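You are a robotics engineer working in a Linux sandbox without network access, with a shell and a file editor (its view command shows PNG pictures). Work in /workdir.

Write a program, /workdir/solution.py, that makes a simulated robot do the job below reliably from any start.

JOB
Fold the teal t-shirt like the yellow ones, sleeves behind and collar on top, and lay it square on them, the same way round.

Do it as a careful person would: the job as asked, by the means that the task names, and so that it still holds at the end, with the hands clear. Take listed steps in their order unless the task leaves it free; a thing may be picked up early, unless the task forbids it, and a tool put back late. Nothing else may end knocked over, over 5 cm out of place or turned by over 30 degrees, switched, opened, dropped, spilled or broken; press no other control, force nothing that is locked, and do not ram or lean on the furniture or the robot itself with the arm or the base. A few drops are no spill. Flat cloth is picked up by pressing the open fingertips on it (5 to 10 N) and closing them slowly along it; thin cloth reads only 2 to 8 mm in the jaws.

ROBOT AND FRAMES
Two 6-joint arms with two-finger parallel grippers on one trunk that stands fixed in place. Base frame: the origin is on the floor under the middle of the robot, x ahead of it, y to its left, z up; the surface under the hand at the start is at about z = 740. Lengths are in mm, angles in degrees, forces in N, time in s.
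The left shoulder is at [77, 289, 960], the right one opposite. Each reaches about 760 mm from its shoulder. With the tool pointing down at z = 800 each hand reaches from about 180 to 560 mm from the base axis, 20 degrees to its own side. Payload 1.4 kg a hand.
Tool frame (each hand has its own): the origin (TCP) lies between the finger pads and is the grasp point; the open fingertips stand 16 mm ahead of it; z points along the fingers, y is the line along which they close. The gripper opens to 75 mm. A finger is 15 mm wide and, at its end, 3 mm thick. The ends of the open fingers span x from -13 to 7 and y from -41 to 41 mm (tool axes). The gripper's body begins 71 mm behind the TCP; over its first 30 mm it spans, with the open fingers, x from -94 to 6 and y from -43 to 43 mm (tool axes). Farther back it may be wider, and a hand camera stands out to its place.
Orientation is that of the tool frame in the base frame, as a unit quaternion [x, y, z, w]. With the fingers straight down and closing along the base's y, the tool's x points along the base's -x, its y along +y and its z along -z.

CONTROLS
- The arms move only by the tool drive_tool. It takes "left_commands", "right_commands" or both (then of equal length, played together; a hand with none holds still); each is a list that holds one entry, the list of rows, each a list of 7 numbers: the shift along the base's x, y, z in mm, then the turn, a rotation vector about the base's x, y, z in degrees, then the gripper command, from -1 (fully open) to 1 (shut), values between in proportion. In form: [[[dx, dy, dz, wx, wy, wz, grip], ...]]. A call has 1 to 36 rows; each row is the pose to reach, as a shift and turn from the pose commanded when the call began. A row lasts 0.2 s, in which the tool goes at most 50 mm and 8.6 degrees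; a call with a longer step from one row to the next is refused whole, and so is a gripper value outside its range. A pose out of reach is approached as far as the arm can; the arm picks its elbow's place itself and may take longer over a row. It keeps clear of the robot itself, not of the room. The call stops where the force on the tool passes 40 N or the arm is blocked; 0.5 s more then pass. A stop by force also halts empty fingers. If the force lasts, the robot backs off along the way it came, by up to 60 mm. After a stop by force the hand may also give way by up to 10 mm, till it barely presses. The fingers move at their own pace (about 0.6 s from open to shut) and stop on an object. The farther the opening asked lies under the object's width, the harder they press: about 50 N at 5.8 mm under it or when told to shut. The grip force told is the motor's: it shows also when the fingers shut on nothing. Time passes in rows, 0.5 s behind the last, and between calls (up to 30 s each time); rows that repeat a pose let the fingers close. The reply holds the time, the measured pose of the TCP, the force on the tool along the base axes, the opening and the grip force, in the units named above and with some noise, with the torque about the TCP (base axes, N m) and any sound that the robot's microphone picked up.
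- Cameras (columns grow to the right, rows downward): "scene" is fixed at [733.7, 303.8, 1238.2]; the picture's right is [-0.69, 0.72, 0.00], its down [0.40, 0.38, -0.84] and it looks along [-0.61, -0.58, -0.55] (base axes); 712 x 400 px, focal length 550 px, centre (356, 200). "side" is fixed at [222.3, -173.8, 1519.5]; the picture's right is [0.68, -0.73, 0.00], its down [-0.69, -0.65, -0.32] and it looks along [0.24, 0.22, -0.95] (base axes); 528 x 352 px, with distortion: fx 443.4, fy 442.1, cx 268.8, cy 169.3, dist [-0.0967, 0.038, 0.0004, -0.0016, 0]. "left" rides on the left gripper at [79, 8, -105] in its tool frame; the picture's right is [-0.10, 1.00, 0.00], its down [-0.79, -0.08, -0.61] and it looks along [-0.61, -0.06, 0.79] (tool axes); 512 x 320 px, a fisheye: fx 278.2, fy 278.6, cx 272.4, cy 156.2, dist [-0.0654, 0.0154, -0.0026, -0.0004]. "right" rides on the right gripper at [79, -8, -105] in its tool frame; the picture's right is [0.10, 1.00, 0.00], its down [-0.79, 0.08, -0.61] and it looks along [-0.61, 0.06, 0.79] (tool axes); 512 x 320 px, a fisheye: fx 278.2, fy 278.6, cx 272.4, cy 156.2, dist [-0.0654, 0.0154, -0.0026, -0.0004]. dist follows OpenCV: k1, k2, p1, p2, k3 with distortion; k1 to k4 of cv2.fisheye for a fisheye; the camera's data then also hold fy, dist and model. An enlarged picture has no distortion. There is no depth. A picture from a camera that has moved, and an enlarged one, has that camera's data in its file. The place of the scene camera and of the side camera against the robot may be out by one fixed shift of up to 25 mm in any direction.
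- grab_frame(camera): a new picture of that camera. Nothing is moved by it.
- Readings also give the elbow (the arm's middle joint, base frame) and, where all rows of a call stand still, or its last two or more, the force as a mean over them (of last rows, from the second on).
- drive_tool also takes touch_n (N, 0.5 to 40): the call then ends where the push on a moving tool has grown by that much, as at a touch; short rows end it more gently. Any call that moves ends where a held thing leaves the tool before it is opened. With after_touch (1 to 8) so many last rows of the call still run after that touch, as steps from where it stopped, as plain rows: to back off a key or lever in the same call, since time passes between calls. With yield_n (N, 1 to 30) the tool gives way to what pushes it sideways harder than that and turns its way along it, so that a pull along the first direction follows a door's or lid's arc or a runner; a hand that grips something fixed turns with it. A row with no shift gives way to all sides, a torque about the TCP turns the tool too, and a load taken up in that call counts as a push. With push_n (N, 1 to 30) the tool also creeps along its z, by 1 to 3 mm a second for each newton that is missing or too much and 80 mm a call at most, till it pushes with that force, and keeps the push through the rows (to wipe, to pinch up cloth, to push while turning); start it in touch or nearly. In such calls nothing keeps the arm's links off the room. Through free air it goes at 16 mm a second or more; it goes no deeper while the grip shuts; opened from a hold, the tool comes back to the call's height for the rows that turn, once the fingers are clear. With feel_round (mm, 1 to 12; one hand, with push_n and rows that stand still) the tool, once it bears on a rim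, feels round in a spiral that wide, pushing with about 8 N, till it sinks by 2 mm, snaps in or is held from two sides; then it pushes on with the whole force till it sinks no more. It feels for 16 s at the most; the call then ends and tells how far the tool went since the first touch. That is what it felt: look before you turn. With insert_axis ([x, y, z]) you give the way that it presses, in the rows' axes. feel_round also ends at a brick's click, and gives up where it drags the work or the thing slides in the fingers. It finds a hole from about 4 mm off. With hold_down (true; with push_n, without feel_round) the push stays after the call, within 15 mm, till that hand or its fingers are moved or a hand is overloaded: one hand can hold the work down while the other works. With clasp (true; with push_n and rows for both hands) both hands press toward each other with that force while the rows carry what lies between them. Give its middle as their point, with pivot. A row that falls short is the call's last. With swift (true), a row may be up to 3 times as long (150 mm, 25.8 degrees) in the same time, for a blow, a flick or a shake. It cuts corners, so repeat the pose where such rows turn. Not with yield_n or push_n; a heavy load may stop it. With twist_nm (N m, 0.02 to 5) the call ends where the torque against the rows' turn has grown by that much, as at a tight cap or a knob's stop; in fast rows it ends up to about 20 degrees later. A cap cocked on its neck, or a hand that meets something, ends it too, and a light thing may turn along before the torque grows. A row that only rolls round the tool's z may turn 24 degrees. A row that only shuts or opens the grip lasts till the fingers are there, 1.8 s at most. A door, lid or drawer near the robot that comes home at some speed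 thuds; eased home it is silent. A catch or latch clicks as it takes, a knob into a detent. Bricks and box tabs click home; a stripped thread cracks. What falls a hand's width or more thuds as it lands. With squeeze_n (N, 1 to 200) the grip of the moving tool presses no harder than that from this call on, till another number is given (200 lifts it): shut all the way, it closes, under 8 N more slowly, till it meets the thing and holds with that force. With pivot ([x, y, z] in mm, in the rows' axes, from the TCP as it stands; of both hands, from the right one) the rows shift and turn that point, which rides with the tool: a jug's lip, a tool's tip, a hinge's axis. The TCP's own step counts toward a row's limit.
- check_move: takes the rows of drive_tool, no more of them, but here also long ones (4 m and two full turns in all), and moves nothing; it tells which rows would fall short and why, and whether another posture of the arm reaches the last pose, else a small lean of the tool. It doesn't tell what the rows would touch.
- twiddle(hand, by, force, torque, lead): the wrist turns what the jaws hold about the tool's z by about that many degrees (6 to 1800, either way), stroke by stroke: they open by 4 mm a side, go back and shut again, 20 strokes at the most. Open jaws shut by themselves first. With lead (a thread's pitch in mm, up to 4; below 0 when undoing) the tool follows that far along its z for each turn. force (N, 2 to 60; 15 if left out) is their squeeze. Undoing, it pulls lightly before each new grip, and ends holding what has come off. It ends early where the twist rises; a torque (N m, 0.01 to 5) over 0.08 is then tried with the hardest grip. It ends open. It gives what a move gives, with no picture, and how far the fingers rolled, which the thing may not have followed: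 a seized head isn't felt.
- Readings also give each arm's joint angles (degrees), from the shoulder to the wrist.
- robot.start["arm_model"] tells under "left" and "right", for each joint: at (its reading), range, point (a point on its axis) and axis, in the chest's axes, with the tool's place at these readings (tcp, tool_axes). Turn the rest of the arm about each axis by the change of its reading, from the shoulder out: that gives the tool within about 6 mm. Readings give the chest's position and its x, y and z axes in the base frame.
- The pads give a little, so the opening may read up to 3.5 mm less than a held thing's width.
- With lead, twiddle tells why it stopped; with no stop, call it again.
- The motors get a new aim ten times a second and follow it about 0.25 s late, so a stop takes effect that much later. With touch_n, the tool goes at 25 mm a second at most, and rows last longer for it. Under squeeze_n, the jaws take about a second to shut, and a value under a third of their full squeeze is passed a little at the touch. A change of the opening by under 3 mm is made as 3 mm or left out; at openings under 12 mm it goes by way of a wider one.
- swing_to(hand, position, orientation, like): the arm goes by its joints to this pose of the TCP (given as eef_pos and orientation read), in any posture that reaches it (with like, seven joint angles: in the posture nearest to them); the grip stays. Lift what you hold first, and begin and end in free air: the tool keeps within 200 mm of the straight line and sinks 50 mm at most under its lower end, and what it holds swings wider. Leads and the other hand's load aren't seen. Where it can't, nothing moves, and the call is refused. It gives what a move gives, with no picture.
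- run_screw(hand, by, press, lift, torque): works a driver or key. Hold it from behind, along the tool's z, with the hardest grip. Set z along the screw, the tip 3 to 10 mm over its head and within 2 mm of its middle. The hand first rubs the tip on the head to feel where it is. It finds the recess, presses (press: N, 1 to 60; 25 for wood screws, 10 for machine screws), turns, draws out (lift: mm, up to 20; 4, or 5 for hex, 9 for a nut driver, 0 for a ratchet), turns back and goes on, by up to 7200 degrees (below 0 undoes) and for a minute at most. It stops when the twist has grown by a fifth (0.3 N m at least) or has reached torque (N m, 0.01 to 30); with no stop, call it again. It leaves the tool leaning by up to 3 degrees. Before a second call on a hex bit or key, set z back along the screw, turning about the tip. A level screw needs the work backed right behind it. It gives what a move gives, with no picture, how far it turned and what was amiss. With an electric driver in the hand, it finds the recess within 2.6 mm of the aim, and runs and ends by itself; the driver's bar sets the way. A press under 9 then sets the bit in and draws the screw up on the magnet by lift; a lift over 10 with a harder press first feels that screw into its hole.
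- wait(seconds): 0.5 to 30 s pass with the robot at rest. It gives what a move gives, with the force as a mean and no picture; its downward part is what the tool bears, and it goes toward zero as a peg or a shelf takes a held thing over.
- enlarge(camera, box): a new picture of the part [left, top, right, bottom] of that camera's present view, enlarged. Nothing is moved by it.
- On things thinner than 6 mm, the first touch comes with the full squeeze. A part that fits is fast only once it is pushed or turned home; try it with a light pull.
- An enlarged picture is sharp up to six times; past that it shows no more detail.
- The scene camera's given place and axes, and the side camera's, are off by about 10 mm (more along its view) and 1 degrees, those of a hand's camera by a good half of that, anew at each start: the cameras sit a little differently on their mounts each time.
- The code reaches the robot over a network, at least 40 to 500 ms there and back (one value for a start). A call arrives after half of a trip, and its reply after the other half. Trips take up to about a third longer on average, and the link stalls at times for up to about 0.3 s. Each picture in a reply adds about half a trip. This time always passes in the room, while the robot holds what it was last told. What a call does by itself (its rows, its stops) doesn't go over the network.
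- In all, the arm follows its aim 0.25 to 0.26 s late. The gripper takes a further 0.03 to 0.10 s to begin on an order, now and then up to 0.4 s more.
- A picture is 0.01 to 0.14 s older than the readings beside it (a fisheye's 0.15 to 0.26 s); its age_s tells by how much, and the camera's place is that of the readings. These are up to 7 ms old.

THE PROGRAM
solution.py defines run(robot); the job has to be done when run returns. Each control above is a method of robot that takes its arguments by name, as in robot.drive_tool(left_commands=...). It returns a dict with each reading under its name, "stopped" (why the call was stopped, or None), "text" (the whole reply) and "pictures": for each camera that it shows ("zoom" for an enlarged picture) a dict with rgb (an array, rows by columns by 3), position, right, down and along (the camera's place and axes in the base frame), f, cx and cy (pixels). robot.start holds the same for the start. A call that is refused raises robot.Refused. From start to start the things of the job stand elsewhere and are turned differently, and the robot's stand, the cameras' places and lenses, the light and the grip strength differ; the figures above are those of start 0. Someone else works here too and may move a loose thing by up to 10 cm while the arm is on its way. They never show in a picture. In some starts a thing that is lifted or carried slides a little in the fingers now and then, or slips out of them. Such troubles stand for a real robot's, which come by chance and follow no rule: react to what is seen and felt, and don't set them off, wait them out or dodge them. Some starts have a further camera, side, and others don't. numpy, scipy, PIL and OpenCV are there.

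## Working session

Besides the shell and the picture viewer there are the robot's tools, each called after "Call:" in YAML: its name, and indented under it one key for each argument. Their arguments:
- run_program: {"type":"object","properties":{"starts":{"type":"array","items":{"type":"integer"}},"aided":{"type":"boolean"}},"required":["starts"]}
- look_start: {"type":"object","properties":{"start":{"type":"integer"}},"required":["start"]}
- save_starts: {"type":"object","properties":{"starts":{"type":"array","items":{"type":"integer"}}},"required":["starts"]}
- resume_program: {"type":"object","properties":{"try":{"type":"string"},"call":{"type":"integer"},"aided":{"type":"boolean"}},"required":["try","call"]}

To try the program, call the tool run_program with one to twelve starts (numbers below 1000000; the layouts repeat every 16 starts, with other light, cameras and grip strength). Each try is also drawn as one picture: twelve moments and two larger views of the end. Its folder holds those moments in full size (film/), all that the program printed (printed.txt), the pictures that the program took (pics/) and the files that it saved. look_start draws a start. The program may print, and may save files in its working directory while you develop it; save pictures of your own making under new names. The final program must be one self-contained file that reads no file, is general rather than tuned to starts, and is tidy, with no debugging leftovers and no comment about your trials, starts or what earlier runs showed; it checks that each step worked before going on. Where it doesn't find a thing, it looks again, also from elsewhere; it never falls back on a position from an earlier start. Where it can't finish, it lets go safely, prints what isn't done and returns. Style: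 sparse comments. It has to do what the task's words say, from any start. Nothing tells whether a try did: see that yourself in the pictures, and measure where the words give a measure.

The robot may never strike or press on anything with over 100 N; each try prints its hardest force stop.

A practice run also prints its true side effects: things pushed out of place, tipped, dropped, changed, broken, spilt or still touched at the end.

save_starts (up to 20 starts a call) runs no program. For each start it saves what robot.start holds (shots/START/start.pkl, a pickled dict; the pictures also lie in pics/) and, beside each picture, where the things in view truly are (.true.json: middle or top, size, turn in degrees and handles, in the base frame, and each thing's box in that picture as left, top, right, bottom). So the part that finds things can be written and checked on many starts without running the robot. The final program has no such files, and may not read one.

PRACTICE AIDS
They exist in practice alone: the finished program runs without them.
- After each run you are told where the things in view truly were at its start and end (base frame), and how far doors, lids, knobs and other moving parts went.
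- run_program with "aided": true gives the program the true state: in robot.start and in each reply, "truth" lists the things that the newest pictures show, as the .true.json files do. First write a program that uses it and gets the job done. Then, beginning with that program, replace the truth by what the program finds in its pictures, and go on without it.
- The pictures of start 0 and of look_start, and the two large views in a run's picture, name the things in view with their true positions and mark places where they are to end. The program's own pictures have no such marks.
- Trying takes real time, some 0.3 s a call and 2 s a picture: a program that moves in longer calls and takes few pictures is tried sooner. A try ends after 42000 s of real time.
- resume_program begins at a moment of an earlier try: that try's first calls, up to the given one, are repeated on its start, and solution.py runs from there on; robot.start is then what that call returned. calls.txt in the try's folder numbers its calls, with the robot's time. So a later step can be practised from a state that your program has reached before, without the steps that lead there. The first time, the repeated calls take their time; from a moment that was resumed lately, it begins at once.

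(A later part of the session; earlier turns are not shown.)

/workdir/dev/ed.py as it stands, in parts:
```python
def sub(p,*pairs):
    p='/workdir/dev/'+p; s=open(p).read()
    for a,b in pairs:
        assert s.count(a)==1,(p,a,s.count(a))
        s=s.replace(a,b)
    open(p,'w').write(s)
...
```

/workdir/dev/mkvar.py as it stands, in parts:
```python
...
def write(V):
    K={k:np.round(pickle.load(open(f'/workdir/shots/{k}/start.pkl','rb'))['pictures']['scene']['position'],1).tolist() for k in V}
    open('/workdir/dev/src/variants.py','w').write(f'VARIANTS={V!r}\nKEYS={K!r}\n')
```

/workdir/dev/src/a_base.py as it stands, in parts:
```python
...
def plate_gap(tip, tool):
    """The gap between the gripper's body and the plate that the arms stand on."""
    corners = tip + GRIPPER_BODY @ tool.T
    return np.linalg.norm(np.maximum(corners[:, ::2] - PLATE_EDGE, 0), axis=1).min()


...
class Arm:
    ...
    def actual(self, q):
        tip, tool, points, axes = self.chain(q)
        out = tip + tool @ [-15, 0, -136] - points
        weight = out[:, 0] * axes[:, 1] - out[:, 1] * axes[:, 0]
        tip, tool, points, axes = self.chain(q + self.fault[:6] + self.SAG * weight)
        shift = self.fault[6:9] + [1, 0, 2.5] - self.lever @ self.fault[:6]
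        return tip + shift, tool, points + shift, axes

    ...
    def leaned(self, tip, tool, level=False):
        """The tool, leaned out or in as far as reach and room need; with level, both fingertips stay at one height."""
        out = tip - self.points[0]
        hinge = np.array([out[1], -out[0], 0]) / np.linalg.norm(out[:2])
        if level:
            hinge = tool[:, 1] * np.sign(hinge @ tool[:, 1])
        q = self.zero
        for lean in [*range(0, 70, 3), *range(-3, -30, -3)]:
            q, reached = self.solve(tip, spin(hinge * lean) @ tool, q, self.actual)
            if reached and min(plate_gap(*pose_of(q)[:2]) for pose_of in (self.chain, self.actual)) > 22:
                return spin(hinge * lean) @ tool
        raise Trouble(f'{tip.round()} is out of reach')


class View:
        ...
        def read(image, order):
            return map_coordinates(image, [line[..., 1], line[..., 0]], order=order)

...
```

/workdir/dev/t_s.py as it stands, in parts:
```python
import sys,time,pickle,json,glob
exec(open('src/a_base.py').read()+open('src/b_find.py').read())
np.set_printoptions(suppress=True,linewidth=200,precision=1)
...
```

```bash
cd /workdir/dev; cat > e_tmp.py <<'E'
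from ed import *
sub('src/a_base.py',("min(plate_gap(*pose_of(q)[:2]) for pose_of in (self.chain, self.actual)) > 22:","plate_gap(*self.actual(q)[:2]) > 22:"))
E
python3 e_tmp.py; rm e_tmp.py; python3 -c "import mkvar; mkvar.write({s:{'CROSS_GRIP':74.0} for s in (2016,2019,2022,2028,2021,2026)})"; ./build.sh; export OMP_NUM_THREADS=1; (GAP=23 python3 dry2.py 7 2016 2021 > /tmp/d1.txt 2>&1 & GAP=23 python3 dry2.py 13 2026 > /tmp/d2.txt 2>&1; wait); grep -h -E "^start|DRY|Not done|Error|total" /tmp/d1.txt /tmp/d2.txt | cut -c1-200
```

```text
start [] {}
total 176.6
start [2016] {'CROSS_GRIP': 74.0}
total 164.8
start [2021] {'CROSS_GRIP': 74.0}
total 178.6
start [] {}
total 177.2
start [2026] {'CROSS_GRIP': 74.0}
total 177.6
```

Call:
run_program:
  starts: [1015,2023,2020,2027,2029,2031,2016,2019,2022,2028,2021,2026]
  aided: true

```text
start 1015: the program ran to its end; ended at 228 s after 130 calls; force stops 1, the hardest at 46 N; side effects: none; picture: runs/021_start1015/film.png
truly, at the start (base frame, mm): teal t-shirt middle [424.0, 85.0, 742.0], its own corners (two of the hem, then the upper outer ends) [[192.0, 252.0, 742.0], [193.0, -81.0, 742.0], [539.0, -167.0, 743.0], [539.0, 338.0, 743.0]], the middle of its top edge [627.0, 85.0, 742.0], 100% lying open; folded yellow t-shirt middle [306.0, -248.0, 771.0], turned -93.0 degrees; folded yellow t-shirt middle [316.0, -248.0, 750.0], turned -95.0 degrees; wooden tray middle [353.0, 525.0, 752.0], turned -90.0 degrees
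truly, at the end (base frame, mm): teal t-shirt middle [308.0, -252.0, 793.0], its own corners (two of the hem, then the upper outer ends) [[413.0, -203.0, 787.0], [401.0, -280.0, 789.0], [364.0, -199.0, 795.0], [352.0, -292.0, 792.0]], the middle of its top edge [420.0, -258.0, 783.0], 28% lying open; folded yellow t-shirt middle [311.0, -251.0, 771.0], turned -92.0 degrees; folded yellow t-shirt middle [320.0, -251.0, 750.0], turned -92.0 degrees; wooden tray middle [353.0, 525.0, 752.0], turned -90.0 degrees

start 2023: the program ran to its end; ended at 239 s after 114 calls; force stops 0; side effects: none; picture: runs/021_start2023/film.png
truly, at the start (base frame, mm): teal t-shirt middle [424.0, 85.0, 742.0], its own corners (two of the hem, then the upper outer ends) [[193.0, 252.0, 742.0], [193.0, -81.0, 742.0], [539.0, -167.0, 743.0], [539.0, 337.0, 743.0]], the middle of its top edge [627.0, 85.0, 742.0], 100% lying open; folded yellow t-shirt middle [306.0, -248.0, 771.0], turned -93.0 degrees; folded yellow t-shirt middle [316.0, -248.0, 750.0], turned -95.0 degrees; wooden tray middle [353.0, 525.0, 752.0], turned -90.0 degrees
truly, at the end (base frame, mm): teal t-shirt middle [315.0, -245.0, 794.0], its own corners (two of the hem, then the upper outer ends) [[411.0, -199.0, 787.0], [406.0, -260.0, 790.0], [361.0, -193.0, 795.0], [368.0, -293.0, 791.0]], the middle of its top edge [429.0, -260.0, 783.0], 28% lying open; folded yellow t-shirt middle [319.0, -249.0, 771.0], turned -91.0 degrees; folded yellow t-shirt middle [328.0, -249.0, 750.0], turned -91.0 degrees; wooden tray middle [353.0, 525.0, 752.0], turned -90.0 degrees

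start 2020: the program ran to its end; ended at 318 s after 155 calls; force stops 0; side effects: none; picture: runs/021_start2020/film.png
truly, at the start (base frame, mm): teal t-shirt middle [424.0, -15.0, 742.0], its own corners (two of the hem, then the upper outer ends) [[193.0, 152.0, 742.0], [193.0, -181.0, 742.0], [539.0, -267.0, 743.0], [539.0, 237.0, 743.0]], the middle of its top edge [627.0, -15.0, 742.0], 100% lying open; folded yellow t-shirt middle [332.0, -369.0, 771.0], turned -85.0 degrees; folded yellow t-shirt middle [344.0, -361.0, 750.0], turned -87.0 degrees; wooden tray middle [353.0, 425.0, 752.0], turned -90.0 degrees
truly, at the end (base frame, mm): teal t-shirt middle [339.0, -352.0, 793.0], its own corners (two of the hem, then the upper outer ends) [[434.0, -314.0, 793.0], [433.0, -353.0, 792.0], [386.0, -286.0, 796.0], [404.0, -383.0, 791.0]], the middle of its top edge [450.0, -339.0, 787.0], 27% lying open; folded yellow t-shirt middle [345.0, -356.0, 771.0], turned -82.0 degrees; folded yellow t-shirt middle [357.0, -348.0, 750.0], turned -82.0 degrees; wooden tray middle [353.0, 425.0, 752.0], turned -90.0 degrees

start 2027: the program ran to its end; ended at 220 s after 122 calls; force stops 0; side effects: none; picture: runs/021_start2027/film.png
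truly, at the start (base frame, mm): teal t-shirt middle [474.0, -65.0, 742.0], its own corners (two of the hem, then the upper outer ends) [[243.0, 102.0, 742.0], [243.0, -231.0, 742.0], [589.0, -317.0, 743.0], [589.0, 187.0, 743.0]], the middle of its top edge [677.0, -65.0, 742.0], 100% lying open; folded yellow t-shirt middle [359.0, -427.0, 771.0], turned -95.0 degrees; folded yellow t-shirt middle [369.0, -429.0, 750.0], turned -97.0 degrees; wooden tray middle [403.0, 375.0, 752.0], turned -90.0 degrees
truly, at the end (base frame, mm): teal t-shirt middle [374.0, -416.0, 794.0], its own corners (two of the hem, then the upper outer ends) [[488.0, -372.0, 787.0], [466.0, -450.0, 789.0], [439.0, -366.0, 796.0], [421.0, -463.0, 791.0]], the middle of its top edge [482.0, -425.0, 784.0], 27% lying open; folded yellow t-shirt middle [374.0, -419.0, 771.0], turned -97.0 degrees; wooden tray middle [403.0, 375.0, 752.0], turned -90.0 degrees; folded yellow t-shirt middle [383.0, -424.0, 750.0], turned -97.0 degrees

start 2029: the program ran to its end; ended at 231 s after 121 calls; force stops 0; side effects: none; picture: runs/021_start2029/film.png
truly, at the start (base frame, mm): teal t-shirt middle [474.0, 35.0, 742.0], its own corners (two of the hem, then the upper outer ends) [[242.0, 202.0, 742.0], [243.0, -131.0, 742.0], [589.0, -217.0, 743.0], [589.0, 288.0, 743.0]], the middle of its top edge [677.0, 35.0, 742.0], 100% lying open; folded yellow t-shirt middle [381.0, -324.0, 771.0], turned -79.0 degrees; folded yellow t-shirt middle [392.0, -312.0, 750.0], turned -82.0 degrees; wooden tray middle [403.0, 475.0, 752.0], turned -90.0 degrees
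truly, at the end (base frame, mm): teal t-shirt middle [380.0, -314.0, 794.0], its own corners (two of the hem, then the upper outer ends) [[464.0, -217.0, 788.0], [471.0, -322.0, 789.0], [417.0, -247.0, 797.0], [443.0, -334.0, 792.0]], the middle of its top edge [490.0, -290.0, 783.0], 28% lying open; folded yellow t-shirt middle [384.0, -317.0, 771.0], turned -78.0 degrees; folded yellow t-shirt middle [393.0, -308.0, 750.0], turned -78.0 degrees; wooden tray middle [403.0, 475.0, 752.0], turned -90.0 degrees

start 2031: the program ran to its end; ended at 237 s after 149 calls; force stops 0; side effects: none; picture: runs/021_start2031/film.png
truly, at the start (base frame, mm): teal t-shirt middle [474.0, 35.0, 742.0], its own corners (two of the hem, then the upper outer ends) [[243.0, 202.0, 742.0], [243.0, -131.0, 742.0], [589.0, -217.0, 743.0], [589.0, 287.0, 743.0]], the middle of its top edge [677.0, 35.0, 742.0], 100% lying open; folded yellow t-shirt middle [356.0, -334.0, 771.0], turned -81.0 degrees; folded yellow t-shirt middle [367.0, -323.0, 750.0], turned -83.0 degrees; wooden tray middle [403.0, 475.0, 752.0], turned -90.0 degrees
truly, at the end (base frame, mm): teal t-shirt middle [345.0, -332.0, 792.0], its own corners (two of the hem, then the upper outer ends) [[450.0, -300.0, 791.0], [456.0, -365.0, 791.0], [371.0, -262.0, 795.0], [395.0, -359.0, 790.0]], the middle of its top edge [450.0, -311.0, 792.0], 28% lying open; folded yellow t-shirt middle [347.0, -332.0, 771.0], turned -80.0 degrees; folded yellow t-shirt middle [358.0, -323.0, 750.0], turned -81.0 degrees; wooden tray middle [403.0, 475.0, 752.0], turned -90.0 degrees

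start 2016: the program ran to its end; ended at 213 s after 139 calls; force stops 0; side effects: none; picture: runs/021_start2016/film.png
truly, at the start (base frame, mm): teal t-shirt middle [474.0, -65.0, 742.0], its own corners (two of the hem, then the upper outer ends) [[243.0, 102.0, 742.0], [243.0, -231.0, 742.0], [589.0, -317.0, 743.0], [589.0, 187.0, 743.0]], the middle of its top edge [677.0, -65.0, 742.0], 100% lying open; wooden tray middle [403.0, 375.0, 752.0], turned -90.0 degrees; folded yellow t-shirt middle [394.0, -444.0, 771.0], turned -85.0 degrees; folded yellow t-shirt middle [407.0, -436.0, 750.0], turned -88.0 degrees
truly, at the end (base frame, mm): teal t-shirt middle [387.0, -442.0, 796.0], its own corners (two of the hem, then the upper outer ends) [[500.0, -423.0, 795.0], [477.0, -419.0, 799.0], [430.0, -389.0, 795.0], [425.0, -500.0, 795.0]], the middle of its top edge [488.0, -420.0, 803.0], 25% lying open; folded yellow t-shirt middle [385.0, -449.0, 771.0], turned -85.0 degrees; wooden tray middle [403.0, 375.0, 752.0], turned -90.0 degrees; folded yellow t-shirt middle [396.0, -442.0, 750.0], turned -85.0 degrees

start 2019: the program ran to its end; ended at 239 s after 136 calls; force stops 0; side effects: none; picture: runs/021_start2019/film.png
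truly, at the start (base frame, mm): teal t-shirt middle [474.0, -15.0, 742.0], its own corners (two of the hem, then the upper outer ends) [[243.0, 152.0, 742.0], [243.0, -181.0, 742.0], [589.0, -267.0, 743.0], [589.0, 237.0, 743.0]], the middle of its top edge [677.0, -15.0, 742.0], 100% lying open; folded yellow t-shirt middle [341.0, -395.0, 771.0], turned -86.0 degrees; folded yellow t-shirt middle [353.0, -388.0, 750.0], turned -88.0 degrees; wooden tray middle [403.0, 425.0, 752.0], turned -90.0 degrees
truly, at the end (base frame, mm): teal t-shirt middle [338.0, -384.0, 793.0], its own corners (two of the hem, then the upper outer ends) [[441.0, -300.0, 786.0], [445.0, -390.0, 790.0], [383.0, -325.0, 797.0], [386.0, -427.0, 791.0]], the middle of its top edge [443.0, -380.0, 792.0], 26% lying open; folded yellow t-shirt middle [337.0, -392.0, 771.0], turned -85.0 degrees; folded yellow t-shirt middle [349.0, -385.0, 750.0], turned -85.0 degrees; wooden tray middle [403.0, 425.0, 752.0], turned -90.0 degrees

start 2022: the program ran to its end; ended at 195 s after 123 calls; force stops 0; side effects: none; picture: runs/021_start2022/film.png
truly, at the start (base frame, mm): teal t-shirt middle [474.0, -15.0, 742.0], its own corners (two of the hem, then the upper outer ends) [[243.0, 152.0, 742.0], [243.0, -181.0, 742.0], [589.0, -267.0, 743.0], [589.0, 237.0, 743.0]], the middle of its top edge [677.0, -15.0, 742.0], 100% lying open; folded yellow t-shirt middle [352.0, -383.0, 771.0], turned -95.0 degrees; folded yellow t-shirt middle [362.0, -385.0, 750.0], turned -97.0 degrees; wooden tray middle [403.0, 425.0, 752.0], turned -90.0 degrees
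truly, at the end (base frame, mm): teal t-shirt middle [370.0, -374.0, 795.0], its own corners (two of the hem, then the upper outer ends) [[491.0, -330.0, 778.0], [478.0, -406.0, 795.0], [406.0, -303.0, 794.0], [408.0, -427.0, 791.0]], the middle of its top edge [474.0, -384.0, 795.0], 26% lying open; folded yellow t-shirt middle [362.0, -378.0, 771.0], turned -95.0 degrees; folded yellow t-shirt middle [372.0, -381.0, 750.0], turned -95.0 degrees; wooden tray middle [403.0, 425.0, 752.0], turned -90.0 degrees

start 2028: the program ran to its end; ended at 240 s after 125 calls; force stops 0; side effects: none; picture: runs/021_start2028/film.png
truly, at the start (base frame, mm): teal t-shirt middle [474.0, 35.0, 742.0], its own corners (two of the hem, then the upper outer ends) [[242.0, 202.0, 742.0], [243.0, -131.0, 742.0], [589.0, -217.0, 743.0], [589.0, 288.0, 743.0]], the middle of its top edge [677.0, 35.0, 742.0], 100% lying open; wooden tray middle [403.0, 475.0, 752.0], turned -90.0 degrees; folded yellow t-shirt middle [399.0, -347.0, 771.0], turned -89.0 degrees; folded yellow t-shirt middle [409.0, -343.0, 750.0], turned -92.0 degrees
truly, at the end (base frame, mm): teal t-shirt middle [402.0, -328.0, 793.0], its own corners (two of the hem, then the upper outer ends) [[509.0, -255.0, 788.0], [500.0, -373.0, 789.0], [451.0, -274.0, 794.0], [443.0, -365.0, 791.0]], the middle of its top edge [513.0, -324.0, 783.0], 29% lying open; folded yellow t-shirt middle [405.0, -334.0, 771.0], turned -93.0 degrees; folded yellow t-shirt middle [414.0, -333.0, 750.0], turned -93.0 degrees; wooden tray middle [403.0, 475.0, 752.0], turned -90.0 degrees

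start 2021: the program ran to its end; ended at 223 s after 131 calls; force stops 0; side effects: none; picture: runs/021_start2021/film.png
truly, at the start (base frame, mm): teal t-shirt middle [524.0, 85.0, 742.0], its own corners (two of the hem, then the upper outer ends) [[292.0, 252.0, 742.0], [293.0, -81.0, 742.0], [639.0, -167.0, 743.0], [639.0, 338.0, 743.0]], the middle of its top edge [727.0, 85.0, 742.0], 100% lying open; wooden tray middle [453.0, 525.0, 752.0], turned -90.0 degrees; folded yellow t-shirt middle [523.0, -301.0, 771.0], turned -88.0 degrees; folded yellow t-shirt middle [533.0, -297.0, 750.0], turned -91.0 degrees
truly, at the end (base frame, mm): teal t-shirt middle [518.0, -299.0, 793.0], its own corners (two of the hem, then the upper outer ends) [[624.0, -272.0, 789.0], [615.0, -328.0, 791.0], [572.0, -255.0, 796.0], [564.0, -342.0, 791.0]], the middle of its top edge [627.0, -300.0, 790.0], 28% lying open; folded yellow t-shirt middle [523.0, -294.0, 771.0], turned -88.0 degrees; folded yellow t-shirt middle [536.0, -282.0, 750.0], turned -86.0 degrees; wooden tray middle [453.0, 525.0, 752.0], turned -90.0 degrees

start 2026: the program ran to its end; ended at 92 s after 53 calls; force stops 1, the hardest at 40 N; side effects: none; picture: runs/021_start2026/film.png
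truly, at the start (base frame, mm): teal t-shirt middle [424.0, 85.0, 742.0], its own corners (two of the hem, then the upper outer ends) [[193.0, 252.0, 742.0], [193.0, -81.0, 742.0], [539.0, -167.0, 743.0], [539.0, 337.0, 743.0]], the middle of its top edge [627.0, 85.0, 742.0], 100% lying open; folded yellow t-shirt middle [322.0, -283.0, 771.0], turned -90.0 degrees; folded yellow t-shirt middle [332.0, -280.0, 750.0], turned -92.0 degrees; wooden tray middle [353.0, 525.0, 752.0], turned -90.0 degrees
truly, at the end (base frame, mm): teal t-shirt middle [361.0, 122.0, 748.0], its own corners (two of the hem, then the upper outer ends) [[359.0, -103.0, 742.0], [399.0, -105.0, 741.0], [314.0, 243.0, 752.0], [426.0, 239.0, 742.0]], the middle of its top edge [357.0, 316.0, 742.0], 48% lying open; folded yellow t-shirt middle [322.0, -283.0, 771.0], turned -90.0 degrees; folded yellow t-shirt middle [332.0, -280.0, 750.0], turned -92.0 degrees; wooden tray middle [353.0, 525.0, 752.0], turned -90.0 degrees
```

```bash
cd /workdir/dev; grep -H -E "Not done|Error|out of reach|stopped" ../runs/021_*/log.txt | cut -c9-420; echo; grep -v TRUTH ../runs/021_start2026/log.txt | sed -n '8,60p' | cut -c1-300; echo; grep -B6 -A8 "stopped" ../runs/021_start1015/log.txt | grep -v TRUTH | cut -c1-230
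```

```text
021_start1015/log.txt:[70] push<push rows=11 t=130.0 real=2261 | r [300, -209, 747] e=[-13, -21, -5] F=[-4, -1, 2] w=75.1 stopped in row 11 (right hand): the force on the tool passed its limit at 46 N (the readings are from after the stop); the commanded pose is now the measured one stops so far: 1, the hardest at 46 N stopped in row 11 (right hand): the force on the tool passed its limit at 46 N (the reading
021_start2026/log.txt:[50] carry<fold rows=12 t=89.3 real=1988 | l [396, 290, 797] e=[-67, -1, 44] F=[5, -1, -2] w=3.6 | r [400, -89, 789] e=[-55, -1, 38] F=[7, 4, -3] w=2.9 stopped in row 10 (left hand): the force on the tool passed its limit at 40 N (the readings are from after the stop); the commanded pose is now the measured one stops so far: 1, the hardest at 40 N stopped in row 10 (left hand): the force
021_start2026/log.txt:Not done: an arm did not get through with the shirt

   SURVEY shirt hem=[189.  84.] yaw=0.6 mid=[418.  86.] 0.6 edges=[[300, 300, 300], [300, 300, 300]] match=0.95 pile [ 323. -283.] 1.5 lower=[ 5.  3. -3.] upper=None match=0.96 [[0.3, 0.8, 0.9, -0.4, 0.1, -1.9, 0.3, 1.4, -0.1, 0.4, 0.5, 0.6, -0.2, -4.1, 5.6], [0.7, 0.8, 0.3, 8.7, -2.3, -1.4, -0.3, -
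[19] hover<hover_over_shirt rows=17 t=28.8 real=108 | l [526, 202, 831] e=[-1, 0, 2] F=[-13, 3, -2] w=74.9 | r [299, -32, 825] e=[-1, -2, -4] F=[4, 3, 0] w=74.9  
      hover shirt hem=[190.  87.] yaw=0.6 mid=[419.  90.] 0.6 edges=[[300, 300, 300], [300, 300, 300]] match=1.00
[22] press<slide rows=7 t=31.5 real=185 | l [523, 204, 741] e=[-4, 2, -2] F=[-7, 1, 6] w=74.9 | r [296, -33, 744] e=[-4, -3, 1] F=[0, 0, 10] w=74.9  
[23] slide<bring_shirt rows=32 t=39.0 real=641 | l [343, 328, 814] e=[1, 0, 0] F=[0, -1, -3] w=74.9 | r [588, -98, 813] e=[-1, -2, -1] F=[10, 4, 0] w=74.9  
[24] find<find_shirt rows=20 t=44.0 real=655 | l [430, 307, 957] e=[0, 1, -3] F=[-2, 1, -4] w=74.9 | r [432, -62, 959] e=[2, 2, -1] F=[3, 2, -1] w=74.9  
[27] find<find_shirt rows=7 t=46.8 real=666 | l [396, 307, 989] e=[1, 1, -1] F=[-2, 0, -3] w=74.9 | r [391, -67, 989] e=[-4, -4, -1] F=[7, 6, 3] w=74.9  
[30] find<find_shirt rows=8 t=50.0 real=677 | l [415, 307, 1000] e=[0, 1, 0] F=[-7, -1, -4] w=74.9 | r [414, -63, 999] e=[-1, 0, -1] F=[3, 4, 2] w=74.9  
   FOUND the open shirt shirt hem=[ 438. -114.] yaw=84.5 mid=[460. 114.] 84.5 edges=[[300, 300, 300], [300, 300, 300]] match=0.65
[33] hover<hover_over_shirt rows=15 t=55.1 real=695 | l [387, 295, 828] e=[0, 0, -1] F=[4, 0, 2] w=48.2 | r [362, -75, 830] e=[2, 1, 1] F=[0, -1, 3] w=47.2  
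      hover shirt hem=[ 431. -118.] yaw=84.0 mid=[455. 110.] 84.0 edges=[[300, 300, 300], [300, 300, 300]] match=0.66
[36] press<pinch rows=7 t=57.9 real=755 | l [381, 297, 744] e=[-6, 2, 1] F=[-3, 0, 11] w=48.2 | r [357, -78, 743] e=[-3, -2, 0] F=[-1, -1, 8] w=46.8  
[37] pinch<fold_near_side rows=6 t=65.3 real=1065 | l [386, 298, 744] e=[-1, 3, 2] F=[-5, 0, 9] w=3.6 | r [360, -79, 743] e=[0, -3, 1] F=[0, -1, 8] w=3.2  
[38] carry<fold rows=12 t=68.5 real=1273 | l [536, 288, 923] e=[-5, -2, -5] F=[0, -1, -4] w=3.6 | r [545, -83, 926] e=[-5, 5, -2] F=[-7, -5, -2] w=2.9  
[39] carry<fold rows=15 t=72.5 real=1478 | l [291, 291, 753] e=[0, 1, 0] F=[1, 1, 6] w=3.6 | r [301, -88, 754] e=[1, 0, 2] F=[2, 0, 3] w=2.9  
[40] let_go<fold_near_side rows=6 t=74.4 real=1554 | l [291, 285, 860] e=[19, -5, 12] F=[-1, 3, -2] w=24.5 | r [284, -77, 850] e=[4, 11, 3] F=[2, 0, -2] w=24.8  
[41] find<find_shirt rows=6 t=76.3 real=1559 | l [348, 298, 959] e=[3, -1, -1] F=[-6, 0, -3] w=74.5 | r [350, -67, 959] e=[4, 3, -1] F=[-6, -5, -3] w=74.9  
   FOUND the shirt with one side folded shirt hem=[ 365. -116.] yaw=90.6 mid=[363. 113.] 90.6 edges=[[72, 80, 83], [300, 300, 300]] match=0.92
[44] hover<hover_over_shirt rows=6 t=78.8 real=1569 | l [455, 286, 831] e=[1, -1, 2] F=[-6, 0, 0] w=47.5 | r [447, -84, 830] e=[0, 1, 1] F=[-7, -4, 0] w=47.9  
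      hover shirt hem=[ 365. -115.] yaw=89.6 mid=[366. 114.] 89.6 edges=[[76, 81, 92], [300, 300, 300]] match=0.94
[47] press<pinch rows=7 t=81.6 real=1626 | l [450, 287, 743] e=[-5, 0, 0] F=[-3, 0, 8] w=47.5 | r [442, -85, 741] e=[-5, 0, -2] F=[-2, 0, 7] w=47.9  
[48] pinch<fold_far_side rows=6 t=83.5 real=1719 | l [440, 285, 745] e=[10, -1, 2] F=[6, 0, 1] w=3.6 | r [430, -84, 744] e=[7, 2, 1] F=[7, 3, 1] w=2.9  
[49] carry<fold rows=12 t=86.6 real=1834 | l [294, 287, 914] e=[2, -2, 1] F=[4, 0, 2] w=3.6 | r [305, -88, 893] e=[2, 2, 0] F=[3, 4, 0] w=2.9  
[50] carry<fold rows=12 t=89.3 real=1988 | l [396, 290, 797] e=[-67, -1, 44] F=[5, -1, -2] w=3.6 | r [400, -89, 789] e=[-55, -1, 38] F=[7, 4, -3] w=2.9 stopped in row 10 (left hand): the force on the tool passed its limit at 40 N (the readings are from after the stop); the commanded pose is now the 
Not done: an arm did not get through with the shirt
[51] let_go<run rows=6 t=91.2 real=2037 | l [410, 288, 902] e=[8, -2, 6] F=[0, 0, -2] w=74.9 | r [413, -81, 895] e=[8, 8, 7] F=[-1, 0, -4] w=74.5  stops so far: 1, the hardest at 40 N

   FOUND the yellow pile pile [ 308. -224.] -12.7 lower=[ 6.  3. -4.] upper=None match=1.00
   PUSH 1.0 {'length': 132}
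[67] hover<push rows=17 t=124.3 real=2237 | r [278, -347, 875] e=[0, -1, 0] F=[4, -2, 0] w=75.1  
      hover pile [ 311. -225.] -13.7 lower=[ 6.  3. -4.] upper=None match=1.00
[69] push<push rows=9 t=127.1 real=2246 | r [278, -341, 751] e=[-1, -1, -1] F=[1, -2, 1] w=75.1  
[70] push<push rows=11 t=130.0 real=2261 | r [300, -209, 747] e=[-13, -21, -5] F=[-4, -1, 2] w=75.1 stopped in row 11 (right hand): the force on the tool passed its limit at 46 N (the readings are from after the stop); the command
[71] push<push rows=6 t=131.9 real=2266 | r [307, -239, 881] e=[13, 0, 5] F=[0, 1, -2] w=75.1  stops so far: 1, the hardest at 46 N
[72] swing right
[73] find<find_pile rows=16 t=136.7 real=2277 | r [291, -105, 975] e=[1, 1, 0] F=[-6, -4, -5] w=75.1  stops so far: 1, the hardest at 46 N
   FOUND the yellow pile pile [ 336. -122.] -13.0 lower=[ 7.  3. -4.] upper=None match=1.00
   PUSH 1.0 {'length': 26}
[75] hover<push rows=17 t=141.1 real=2291 | r [305, -243, 876] e=[0, 1, 1] F=[5, 0, 0] w=75.1  stops so far: 1, the hardest at 46 N
      hover pile [ 343. -121.] -14.2 lower=[ 7.  3. -4.] upper=None match=1.00
```

```bash
cd /workdir/dev; OMP_NUM_THREADS=1 python3 t_s2.py 021 1015 2023 2020 2027 2029 2031 2016 2019 2022 2028 2021 | cut -c1-260; grep -H OVER ../runs/021_*/log.txt
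```

```text
1015 {} pile [ 344. -108.] -16.0 est [-2, -3] 2 centre [-3, -2] neck [109, -2] 783 corners [[99, 52], [91, -25], [50, 54], [43, -40]] top 815 upper=[10.  0. -2.] match=1.00
2023 {} pile [ 345. -103.] -15.0 est [-2, -1] 1 centre [-4, 3] neck [110, -8] 783 corners [[90, 52], [87, -9], [40, 56], [50, -43]] top 814 upper=[10.  1. -1.] match=1.00
2020 {} pile [ 370. -110.] -8.0 est [1, -1] 1 centre [-6, 5] neck [106, 2] 787 corners [[93, 29], [86, -9], [50, 64], [53, -34]] top 814 upper=[ 6.  2. -0.] match=0.99
2027 {} pile [ 397. -163.] -7.0 est [1, -2] 1 centre [1, 3] neck [109, 8] 784 corners [[107, 61], [95, -19], [58, 61], [53, -38]] top 819 upper=[9. 2. 1.] match=0.99
2029 {} pile [ 370. -114.] 4.0 est [0, -4] 1 centre [-3, 4] neck [110, 4] 783 corners [[99, 81], [85, -23], [46, 62], [54, -29]] top 817 upper=[6. 4. 1.] match=0.97
2031 {} pile [ 368. -105.] -2.0 est [1, -3] 1 centre [-2, 1] neck [105, 3] 793 corners [[107, 14], [102, -51], [36, 64], [43, -35]] top 811 upper=[ 3. -0. -0.] match=0.99
2016 {74.0} pile [ 389. -151.] 2.0 est [0, -2] 2 centre [1, 7] neck [105, 20] 804 corners [[116, 16], [94, 22], [49, 56], [34, -54]] top 819 upper=[ 2.  5. -0.] match=1.00
2019 {74.0} pile [ 369. -110.] -5.0 est [-1, 1] 1 centre [0, 8] neck [106, 4] 792 corners [[109, 84], [107, -6], [51, 64], [46, -38]] top 818 upper=[9. 2. 1.] match=0.96
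2022 {74.0} pile [ 386. -102.] -5.0 est [-1, -1] 1 centre [8, 5] neck [112, 3] 796 corners [[125, 58], [118, -18], [37, 78], [50, -45]] top 817 upper=[15.  6.  2.] match=1.00
2028 {74.0} pile [ 412. -109.] -2.0 est [1, -3] 1 centre [-3, 6] neck [108, 16] 785 corners [[100, 85], [96, -35], [43, 62], [40, -30]] top 816 upper=[7. 3. 3.] match=0.83
2021 {74.0} pile [446. -71.] 22.0 est [-3, -4] 0 centre [-5, -4] neck [103, -8] 790 corners [[102, 20], [91, -36], [50, 39], [39, -48]] top 819 upper=[ 6. -3. -1.] match=0.95
../runs/021_start1015/log.txt:   OVER [-13.   6.   1.   7.]
../runs/021_start2016/log.txt:   OVER [-16.  -9.  -7.   3.]
../runs/021_start2019/log.txt:   OVER [-14.   2.  -0.  13.]
../runs/021_start2020/log.txt:   OVER [-7. -7. -1.  6.]
../runs/021_start2021/log.txt:   OVER [-9.  6.  0. -1.]
../runs/021_start2022/log.txt:   OVER [-21.  -8.   5.   6.]
../runs/021_start2023/log.txt:   OVER [-10.   3.   4.   8.]
../runs/021_start2027/log.txt:   OVER [-14.   5.   5.  11.]
../runs/021_start2028/log.txt:   OVER [-10.   6.  -3.  20.]
../runs/021_start2029/log.txt:   OVER [-6.  2.  0. 15.]
../runs/021_start2031/log.txt:   OVER [-9.  2. -7.  2.]
```

View /tmp/m.png

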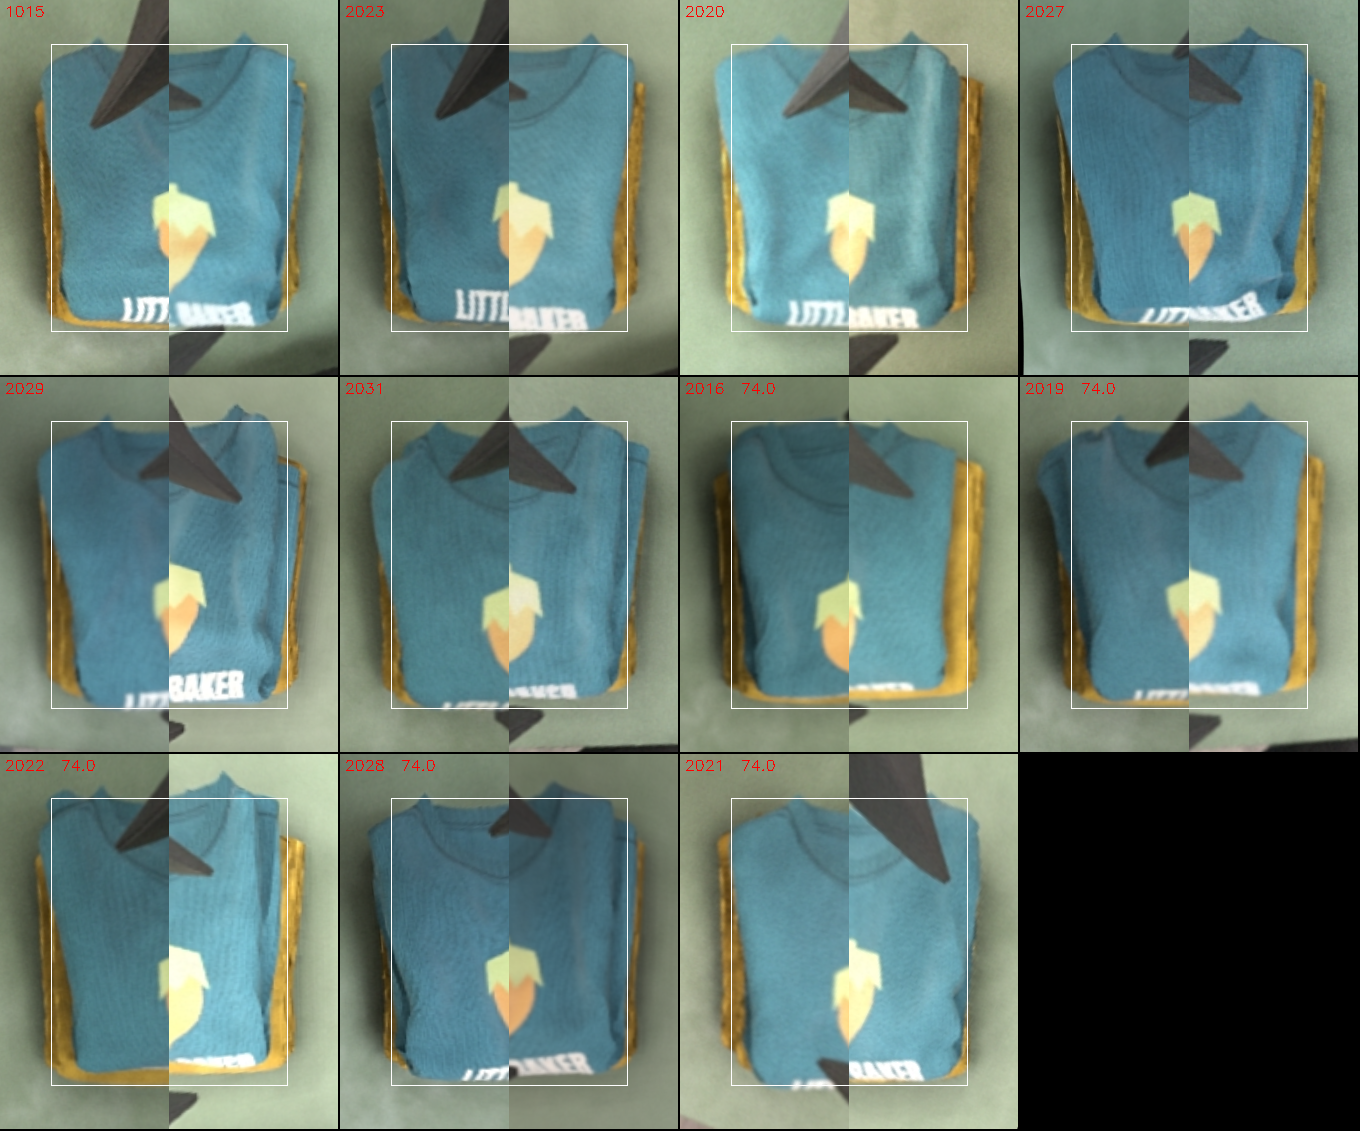

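```bash
cd /workdir/dev; ls ../runs/021_start2026/film ../runs/021_start1015/film | tr '\n' ' '; echo; python3 - <<'E'
import re,glob,numpy as np
for f in sorted(glob.glob('/workdir/runs/021_*/log.txt')):
    L=open(f).read().split('\n'); o=[]
    for i,l in enumerate(L):
        if 'PUSH' in l:
            P=[x for x in L[i:i+8] if 'push<push' in x][:2]
            if len(P)==2: o.append(('T' if 'turn' in l else 'S')+'/'.join(re.search(r'r \[\d+, -?\d+, (\d+)\]',x)[1][1:] for x in P)+' F'+str(round(np.linalg.norm(eval(re.search(r'F=(\[[^]]*\])',P[1])[1])))))
    print(f.split('/')[3],' | '.join(o))
E
grep -A1 "stopped in row" ../runs/021_start2026/log.txt | cut -c280-900
```

```text
../runs/021_start1015/film: 00_0s.png 01_18s.png 02_43s.png 03_58s.png 04_78s.png 05_99s.png 06_120s.png 07_146s.png 08_169s.png 09_178s.png 10_205s.png 11_228s.png  ../runs/021_start2026/film: 00_0s.png 01_6s.png 02_19s.png 03_29s.png 04_39s.png 05_44s.png 06_55s.png 07_65s.png 08_72s.png 09_79s.png 10_91s.png 11_92s.png 
021_start1015 T51/52 F5 | S51/47 F5 | S50/48 F11 | T51/51 F5
021_start2016 S47/49 F6 | T50/47 F9 | S49/49 F7 | S53/50 F7 | T50/49 F5
021_start2019 T50/50 F7 | S50/51 F2 | S49/48 F8 | S52/49 F6 | T52/51 F5
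021_start2020 T52/50 F7 | S50/53 F5 | T56/48 F11 | S48/49 F7 | T50/49 F7 | S50/50 F6 | T51/51 F4
021_start2021 T60/50 F10 | S49/46 F9 | S56/47 F8
021_start2022 S53/54 F4 | T56/46 F14 | S56/48 F8 | S51/51 F6
021_start2023 T51/51 F4 | S51/49 F4 | S55/49 F7 | T50/50 F5
021_start2026 
021_start2027 S52/50 F6 | S48/48 F7 | S51/50 F6
021_start2028 S52/50 F5 | S56/48 F8 | S50/49 F7
021_start2029 T50/50 F6 | S53/50 F5 | T49/49 F12 | S49/49 F7 | T52/50 F6
021_start2031 T51/51 F7 | S52/51 F5 | T50/51 F5
nded pose is now the measured one stops so far: 1, the hardest at 40 N stopped in row 10 (left hand): the force on the tool passed its limit at 40 N (the readings are from after the stop); the commanded pose is now the measured one
```

View /workdir/runs/021_start2026/film.png

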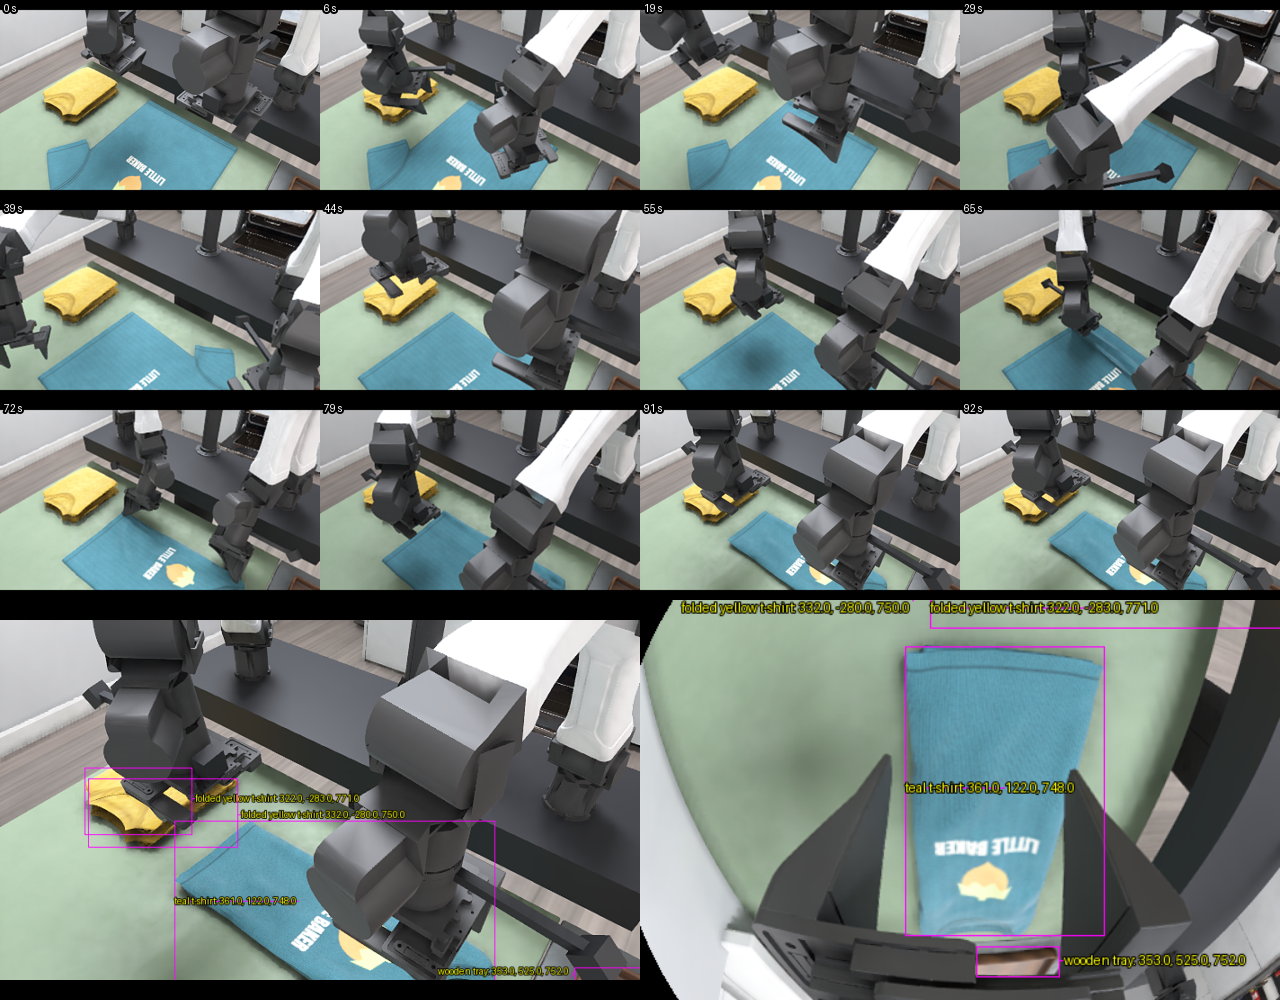

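```bash
cd /workdir/dev; ls; wc -l src/*.py; cat src/c_move.py
```

```text
ana.py
build.sh
cal.py
cal2.py
cal3.py
cal4.py
cal5.py
cal6.py
cal7.py
cam.py
col.py
dry.py
dry2.py
dry3.py
dry4.py
e1.py
e2.py
e3.py
e4.py
e5.py
e6.py
ed.py
kin.py
lib0.py
lib1.py
mkvar.py
mont.py
src
src_010
src_012
src_014
src_015
src_016
src_018
t_a.py
t_b.py
t_c.py
t_cal.py
t_d.py
t_e.py
t_f.py
t_f2.py
t_g.py
t_h.py
t_hp.py
t_k.py
t_lean.py
t_o.py
t_ov.py
t_p1.py
t_p2.py
t_prep.py
t_r.py
t_s.py
t_s2.py
t_sc.py
t_tb.py
t_tb2.py
t_tb3.py
t_util.py
t_w.py
tops.py
vis.py
  238 src/a_base.py
  146 src/b_find.py
  118 src/c_move.py
  415 src/d_job.py
    2 src/variants.py
   63 src/z_dev.py
  982 total
Stop = namedtuple('Stop', 'tip tool jaws rows push', defaults=(None, None, 1, 0.0))


class Hands:
    """Takes the fingertips through true poses, driving each joint ahead by its friction."""

    def __init__(self, robot):
        self.robot, self.reading = robot, robot.start
        chest = np.array(self.reading['chest position'])
        self.arms = {hand: Arm(self.reading['arm_model'][hand], chest) for hand in HANDS}
        self.jaws = {hand: self.width(hand) for hand in HANDS}
        self.sent, self.q, self.way, self.push, self.last_row = {}, {}, {}, {}, {}
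        self.adrift = set()
        for hand in HANDS:
            self.take_over(hand)

    def width(self, hand):
        return self.reading[hand + '_gripper_width']

    def load(self, hand):
        return self.reading[hand + '_contact_force'][2]

    def joints(self, hand):
        return np.array(self.reading[hand + '_joint angles'])[Arm.JOINTS]

    def as_read(self, hand):
        tool = Rotation.from_quat(self.reading[hand + '_orientation']).as_matrix()
        return self.reading[hand + '_eef_pos'] + tool @ TIP, tool

    def tip(self, hand):
        turn, shift = self.arms[hand].error(self.joints(hand))
        return turn @ self.as_read(hand)[0] + shift

    def goal(self, hand):
        return Stop(*self.arms[hand].actual(self.q[hand])[:2], self.jaws[hand], 1, self.push[hand])

    def take_over(self, hand):
        """Goes on from the measured pose."""
        arm = self.arms[hand]
        self.sent[hand] = self.as_read(hand)
        self.q[hand] = arm.solve(*self.sent[hand], self.joints(hand), arm.chain)[0]
        self.way[hand], self.push[hand] = np.zeros(6), 0.0
        self.last_row[hand] = np.r_[self.q[hand], self.jaws[hand]]

    def views(self, hands=HANDS):
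        return [View(self.robot.grab_frame(camera=hand)['pictures'][hand], self.arms[hand], self.joints(hand))
                for hand in hands]

    def plan_leg(self, stops, pace):
        """Rows of joint angles and jaw width that take each hand straight to its stop, together."""
        legs, count = {}, 1
        for hand, stop in stops.items():
            start = self.goal(hand)
            tool = start.tool if stop.tool is None else self.arms[hand].leaned(stop.tip, stop.tool)
            shift, turn = stop.tip - start.tip, angles(tool @ start.tool.T)
            legs[hand] = start, shift, turn, 0 if stop.jaws is None else stop.jaws - start.jaws, stop.push - start.push
            count = max(count, stop.rows, np.linalg.norm(shift) / pace, np.linalg.norm(turn) / 7.5)
        count, rows = int(np.ceil(count)), []
        for share in np.arange(1, count + 1) / count:
            rows.append({})
            for hand, (start, shift, turn, opening, pushing) in legs.items():
                arm = self.arms[hand]
                q = arm.solve(start.tip + share * shift, spin(share * turn) @ start.tool, self.q[hand], arm.actual)[0]
                self.way[hand] = np.clip(self.way[hand] + (q - self.q[hand]) / 0.25, -1, 1)
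                self.q[hand] = q
                self.jaws[hand], self.push[hand] = start.jaws + share * opening, start.push + share * pushing
                ahead = self.way[hand] * arm.FRICTION - arm.DROOP + arm.bend(q, self.push[hand])
                rows[-1][hand] = np.r_[q + ahead, self.jaws[hand]]
        return rows

    def short_rows(self, rows):
        """The rows as poses, split where a step would be too long."""
        poses = []
        for row in rows:
            size = 1.0
            for hand in row:
                (a, tool_a), (b, tool_b) = (self.arms[hand].chain(r[hand][:6])[:2] for r in (self.last_row, row))
                size = max(size, np.linalg.norm(b - a) / 46, np.linalg.norm(angles(tool_b @ tool_a.T)) / 8.3)
            for share in np.linspace(0, 1, int(np.ceil(size)) + 1)[1:]:
                mixed = {hand: self.last_row[hand] + share * (row[hand] - self.last_row[hand]) for hand in row}
                poses.append({hand: (*self.arms[hand].chain(r[:6])[:2], r[6]) for hand, r in mixed.items()})
            self.last_row.update(row)
        return poses

    def move(self, paths, pace=42):
        """Plays each hand's stops at up to pace mm a row; tells whether the hands got there, or nearly."""
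        rows = [row for stops in zip(*paths.values()) for row in self.plan_leg(dict(zip(paths, stops)), pace)]
        poses = self.short_rows(rows)
        for first in range(0, len(poses), 36):
            part, commands = poses[first:first + 36], {}
            for hand in paths:
                tip, tool = self.sent[hand]
                commands[hand + '_commands'] = [[
                    np.r_[p - r @ TIP - tip + tool @ TIP, angles(r @ tool.T), np.clip(1 - w / 37.5, -1, 1)].tolist()
                    for p, r, w in (pose[hand] for pose in part)]]
                self.sent[hand] = part[-1][hand][:2]
            self.reading = self.robot.drive_tool(**commands)
            if self.reading['stopped'] or any('out of reach' in key for key in self.reading):
                for hand in paths:
                    self.take_over(hand)
                self.adrift.update(paths)
                miss = max(np.linalg.norm(self.sent[hand][0] - poses[-1][hand][0]) for hand in paths)
                return miss < 30 and not self.reading['stopped']
        return True

    def anchor(self):
        """After a call stopped or fell short, makes the robot's commanded pose known again. Only in free air."""
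        while self.adrift:
            hand = self.adrift.pop()
            tip, tool = self.sent[hand]
            self.reading = self.robot.swing_to(hand=hand, position=(tip - tool @ TIP).tolist(),
                                               orientation=Rotation.from_matrix(tool).as_quat().tolist())


def both(path):
    return {hand: path(hand) for hand in HANDS}
```

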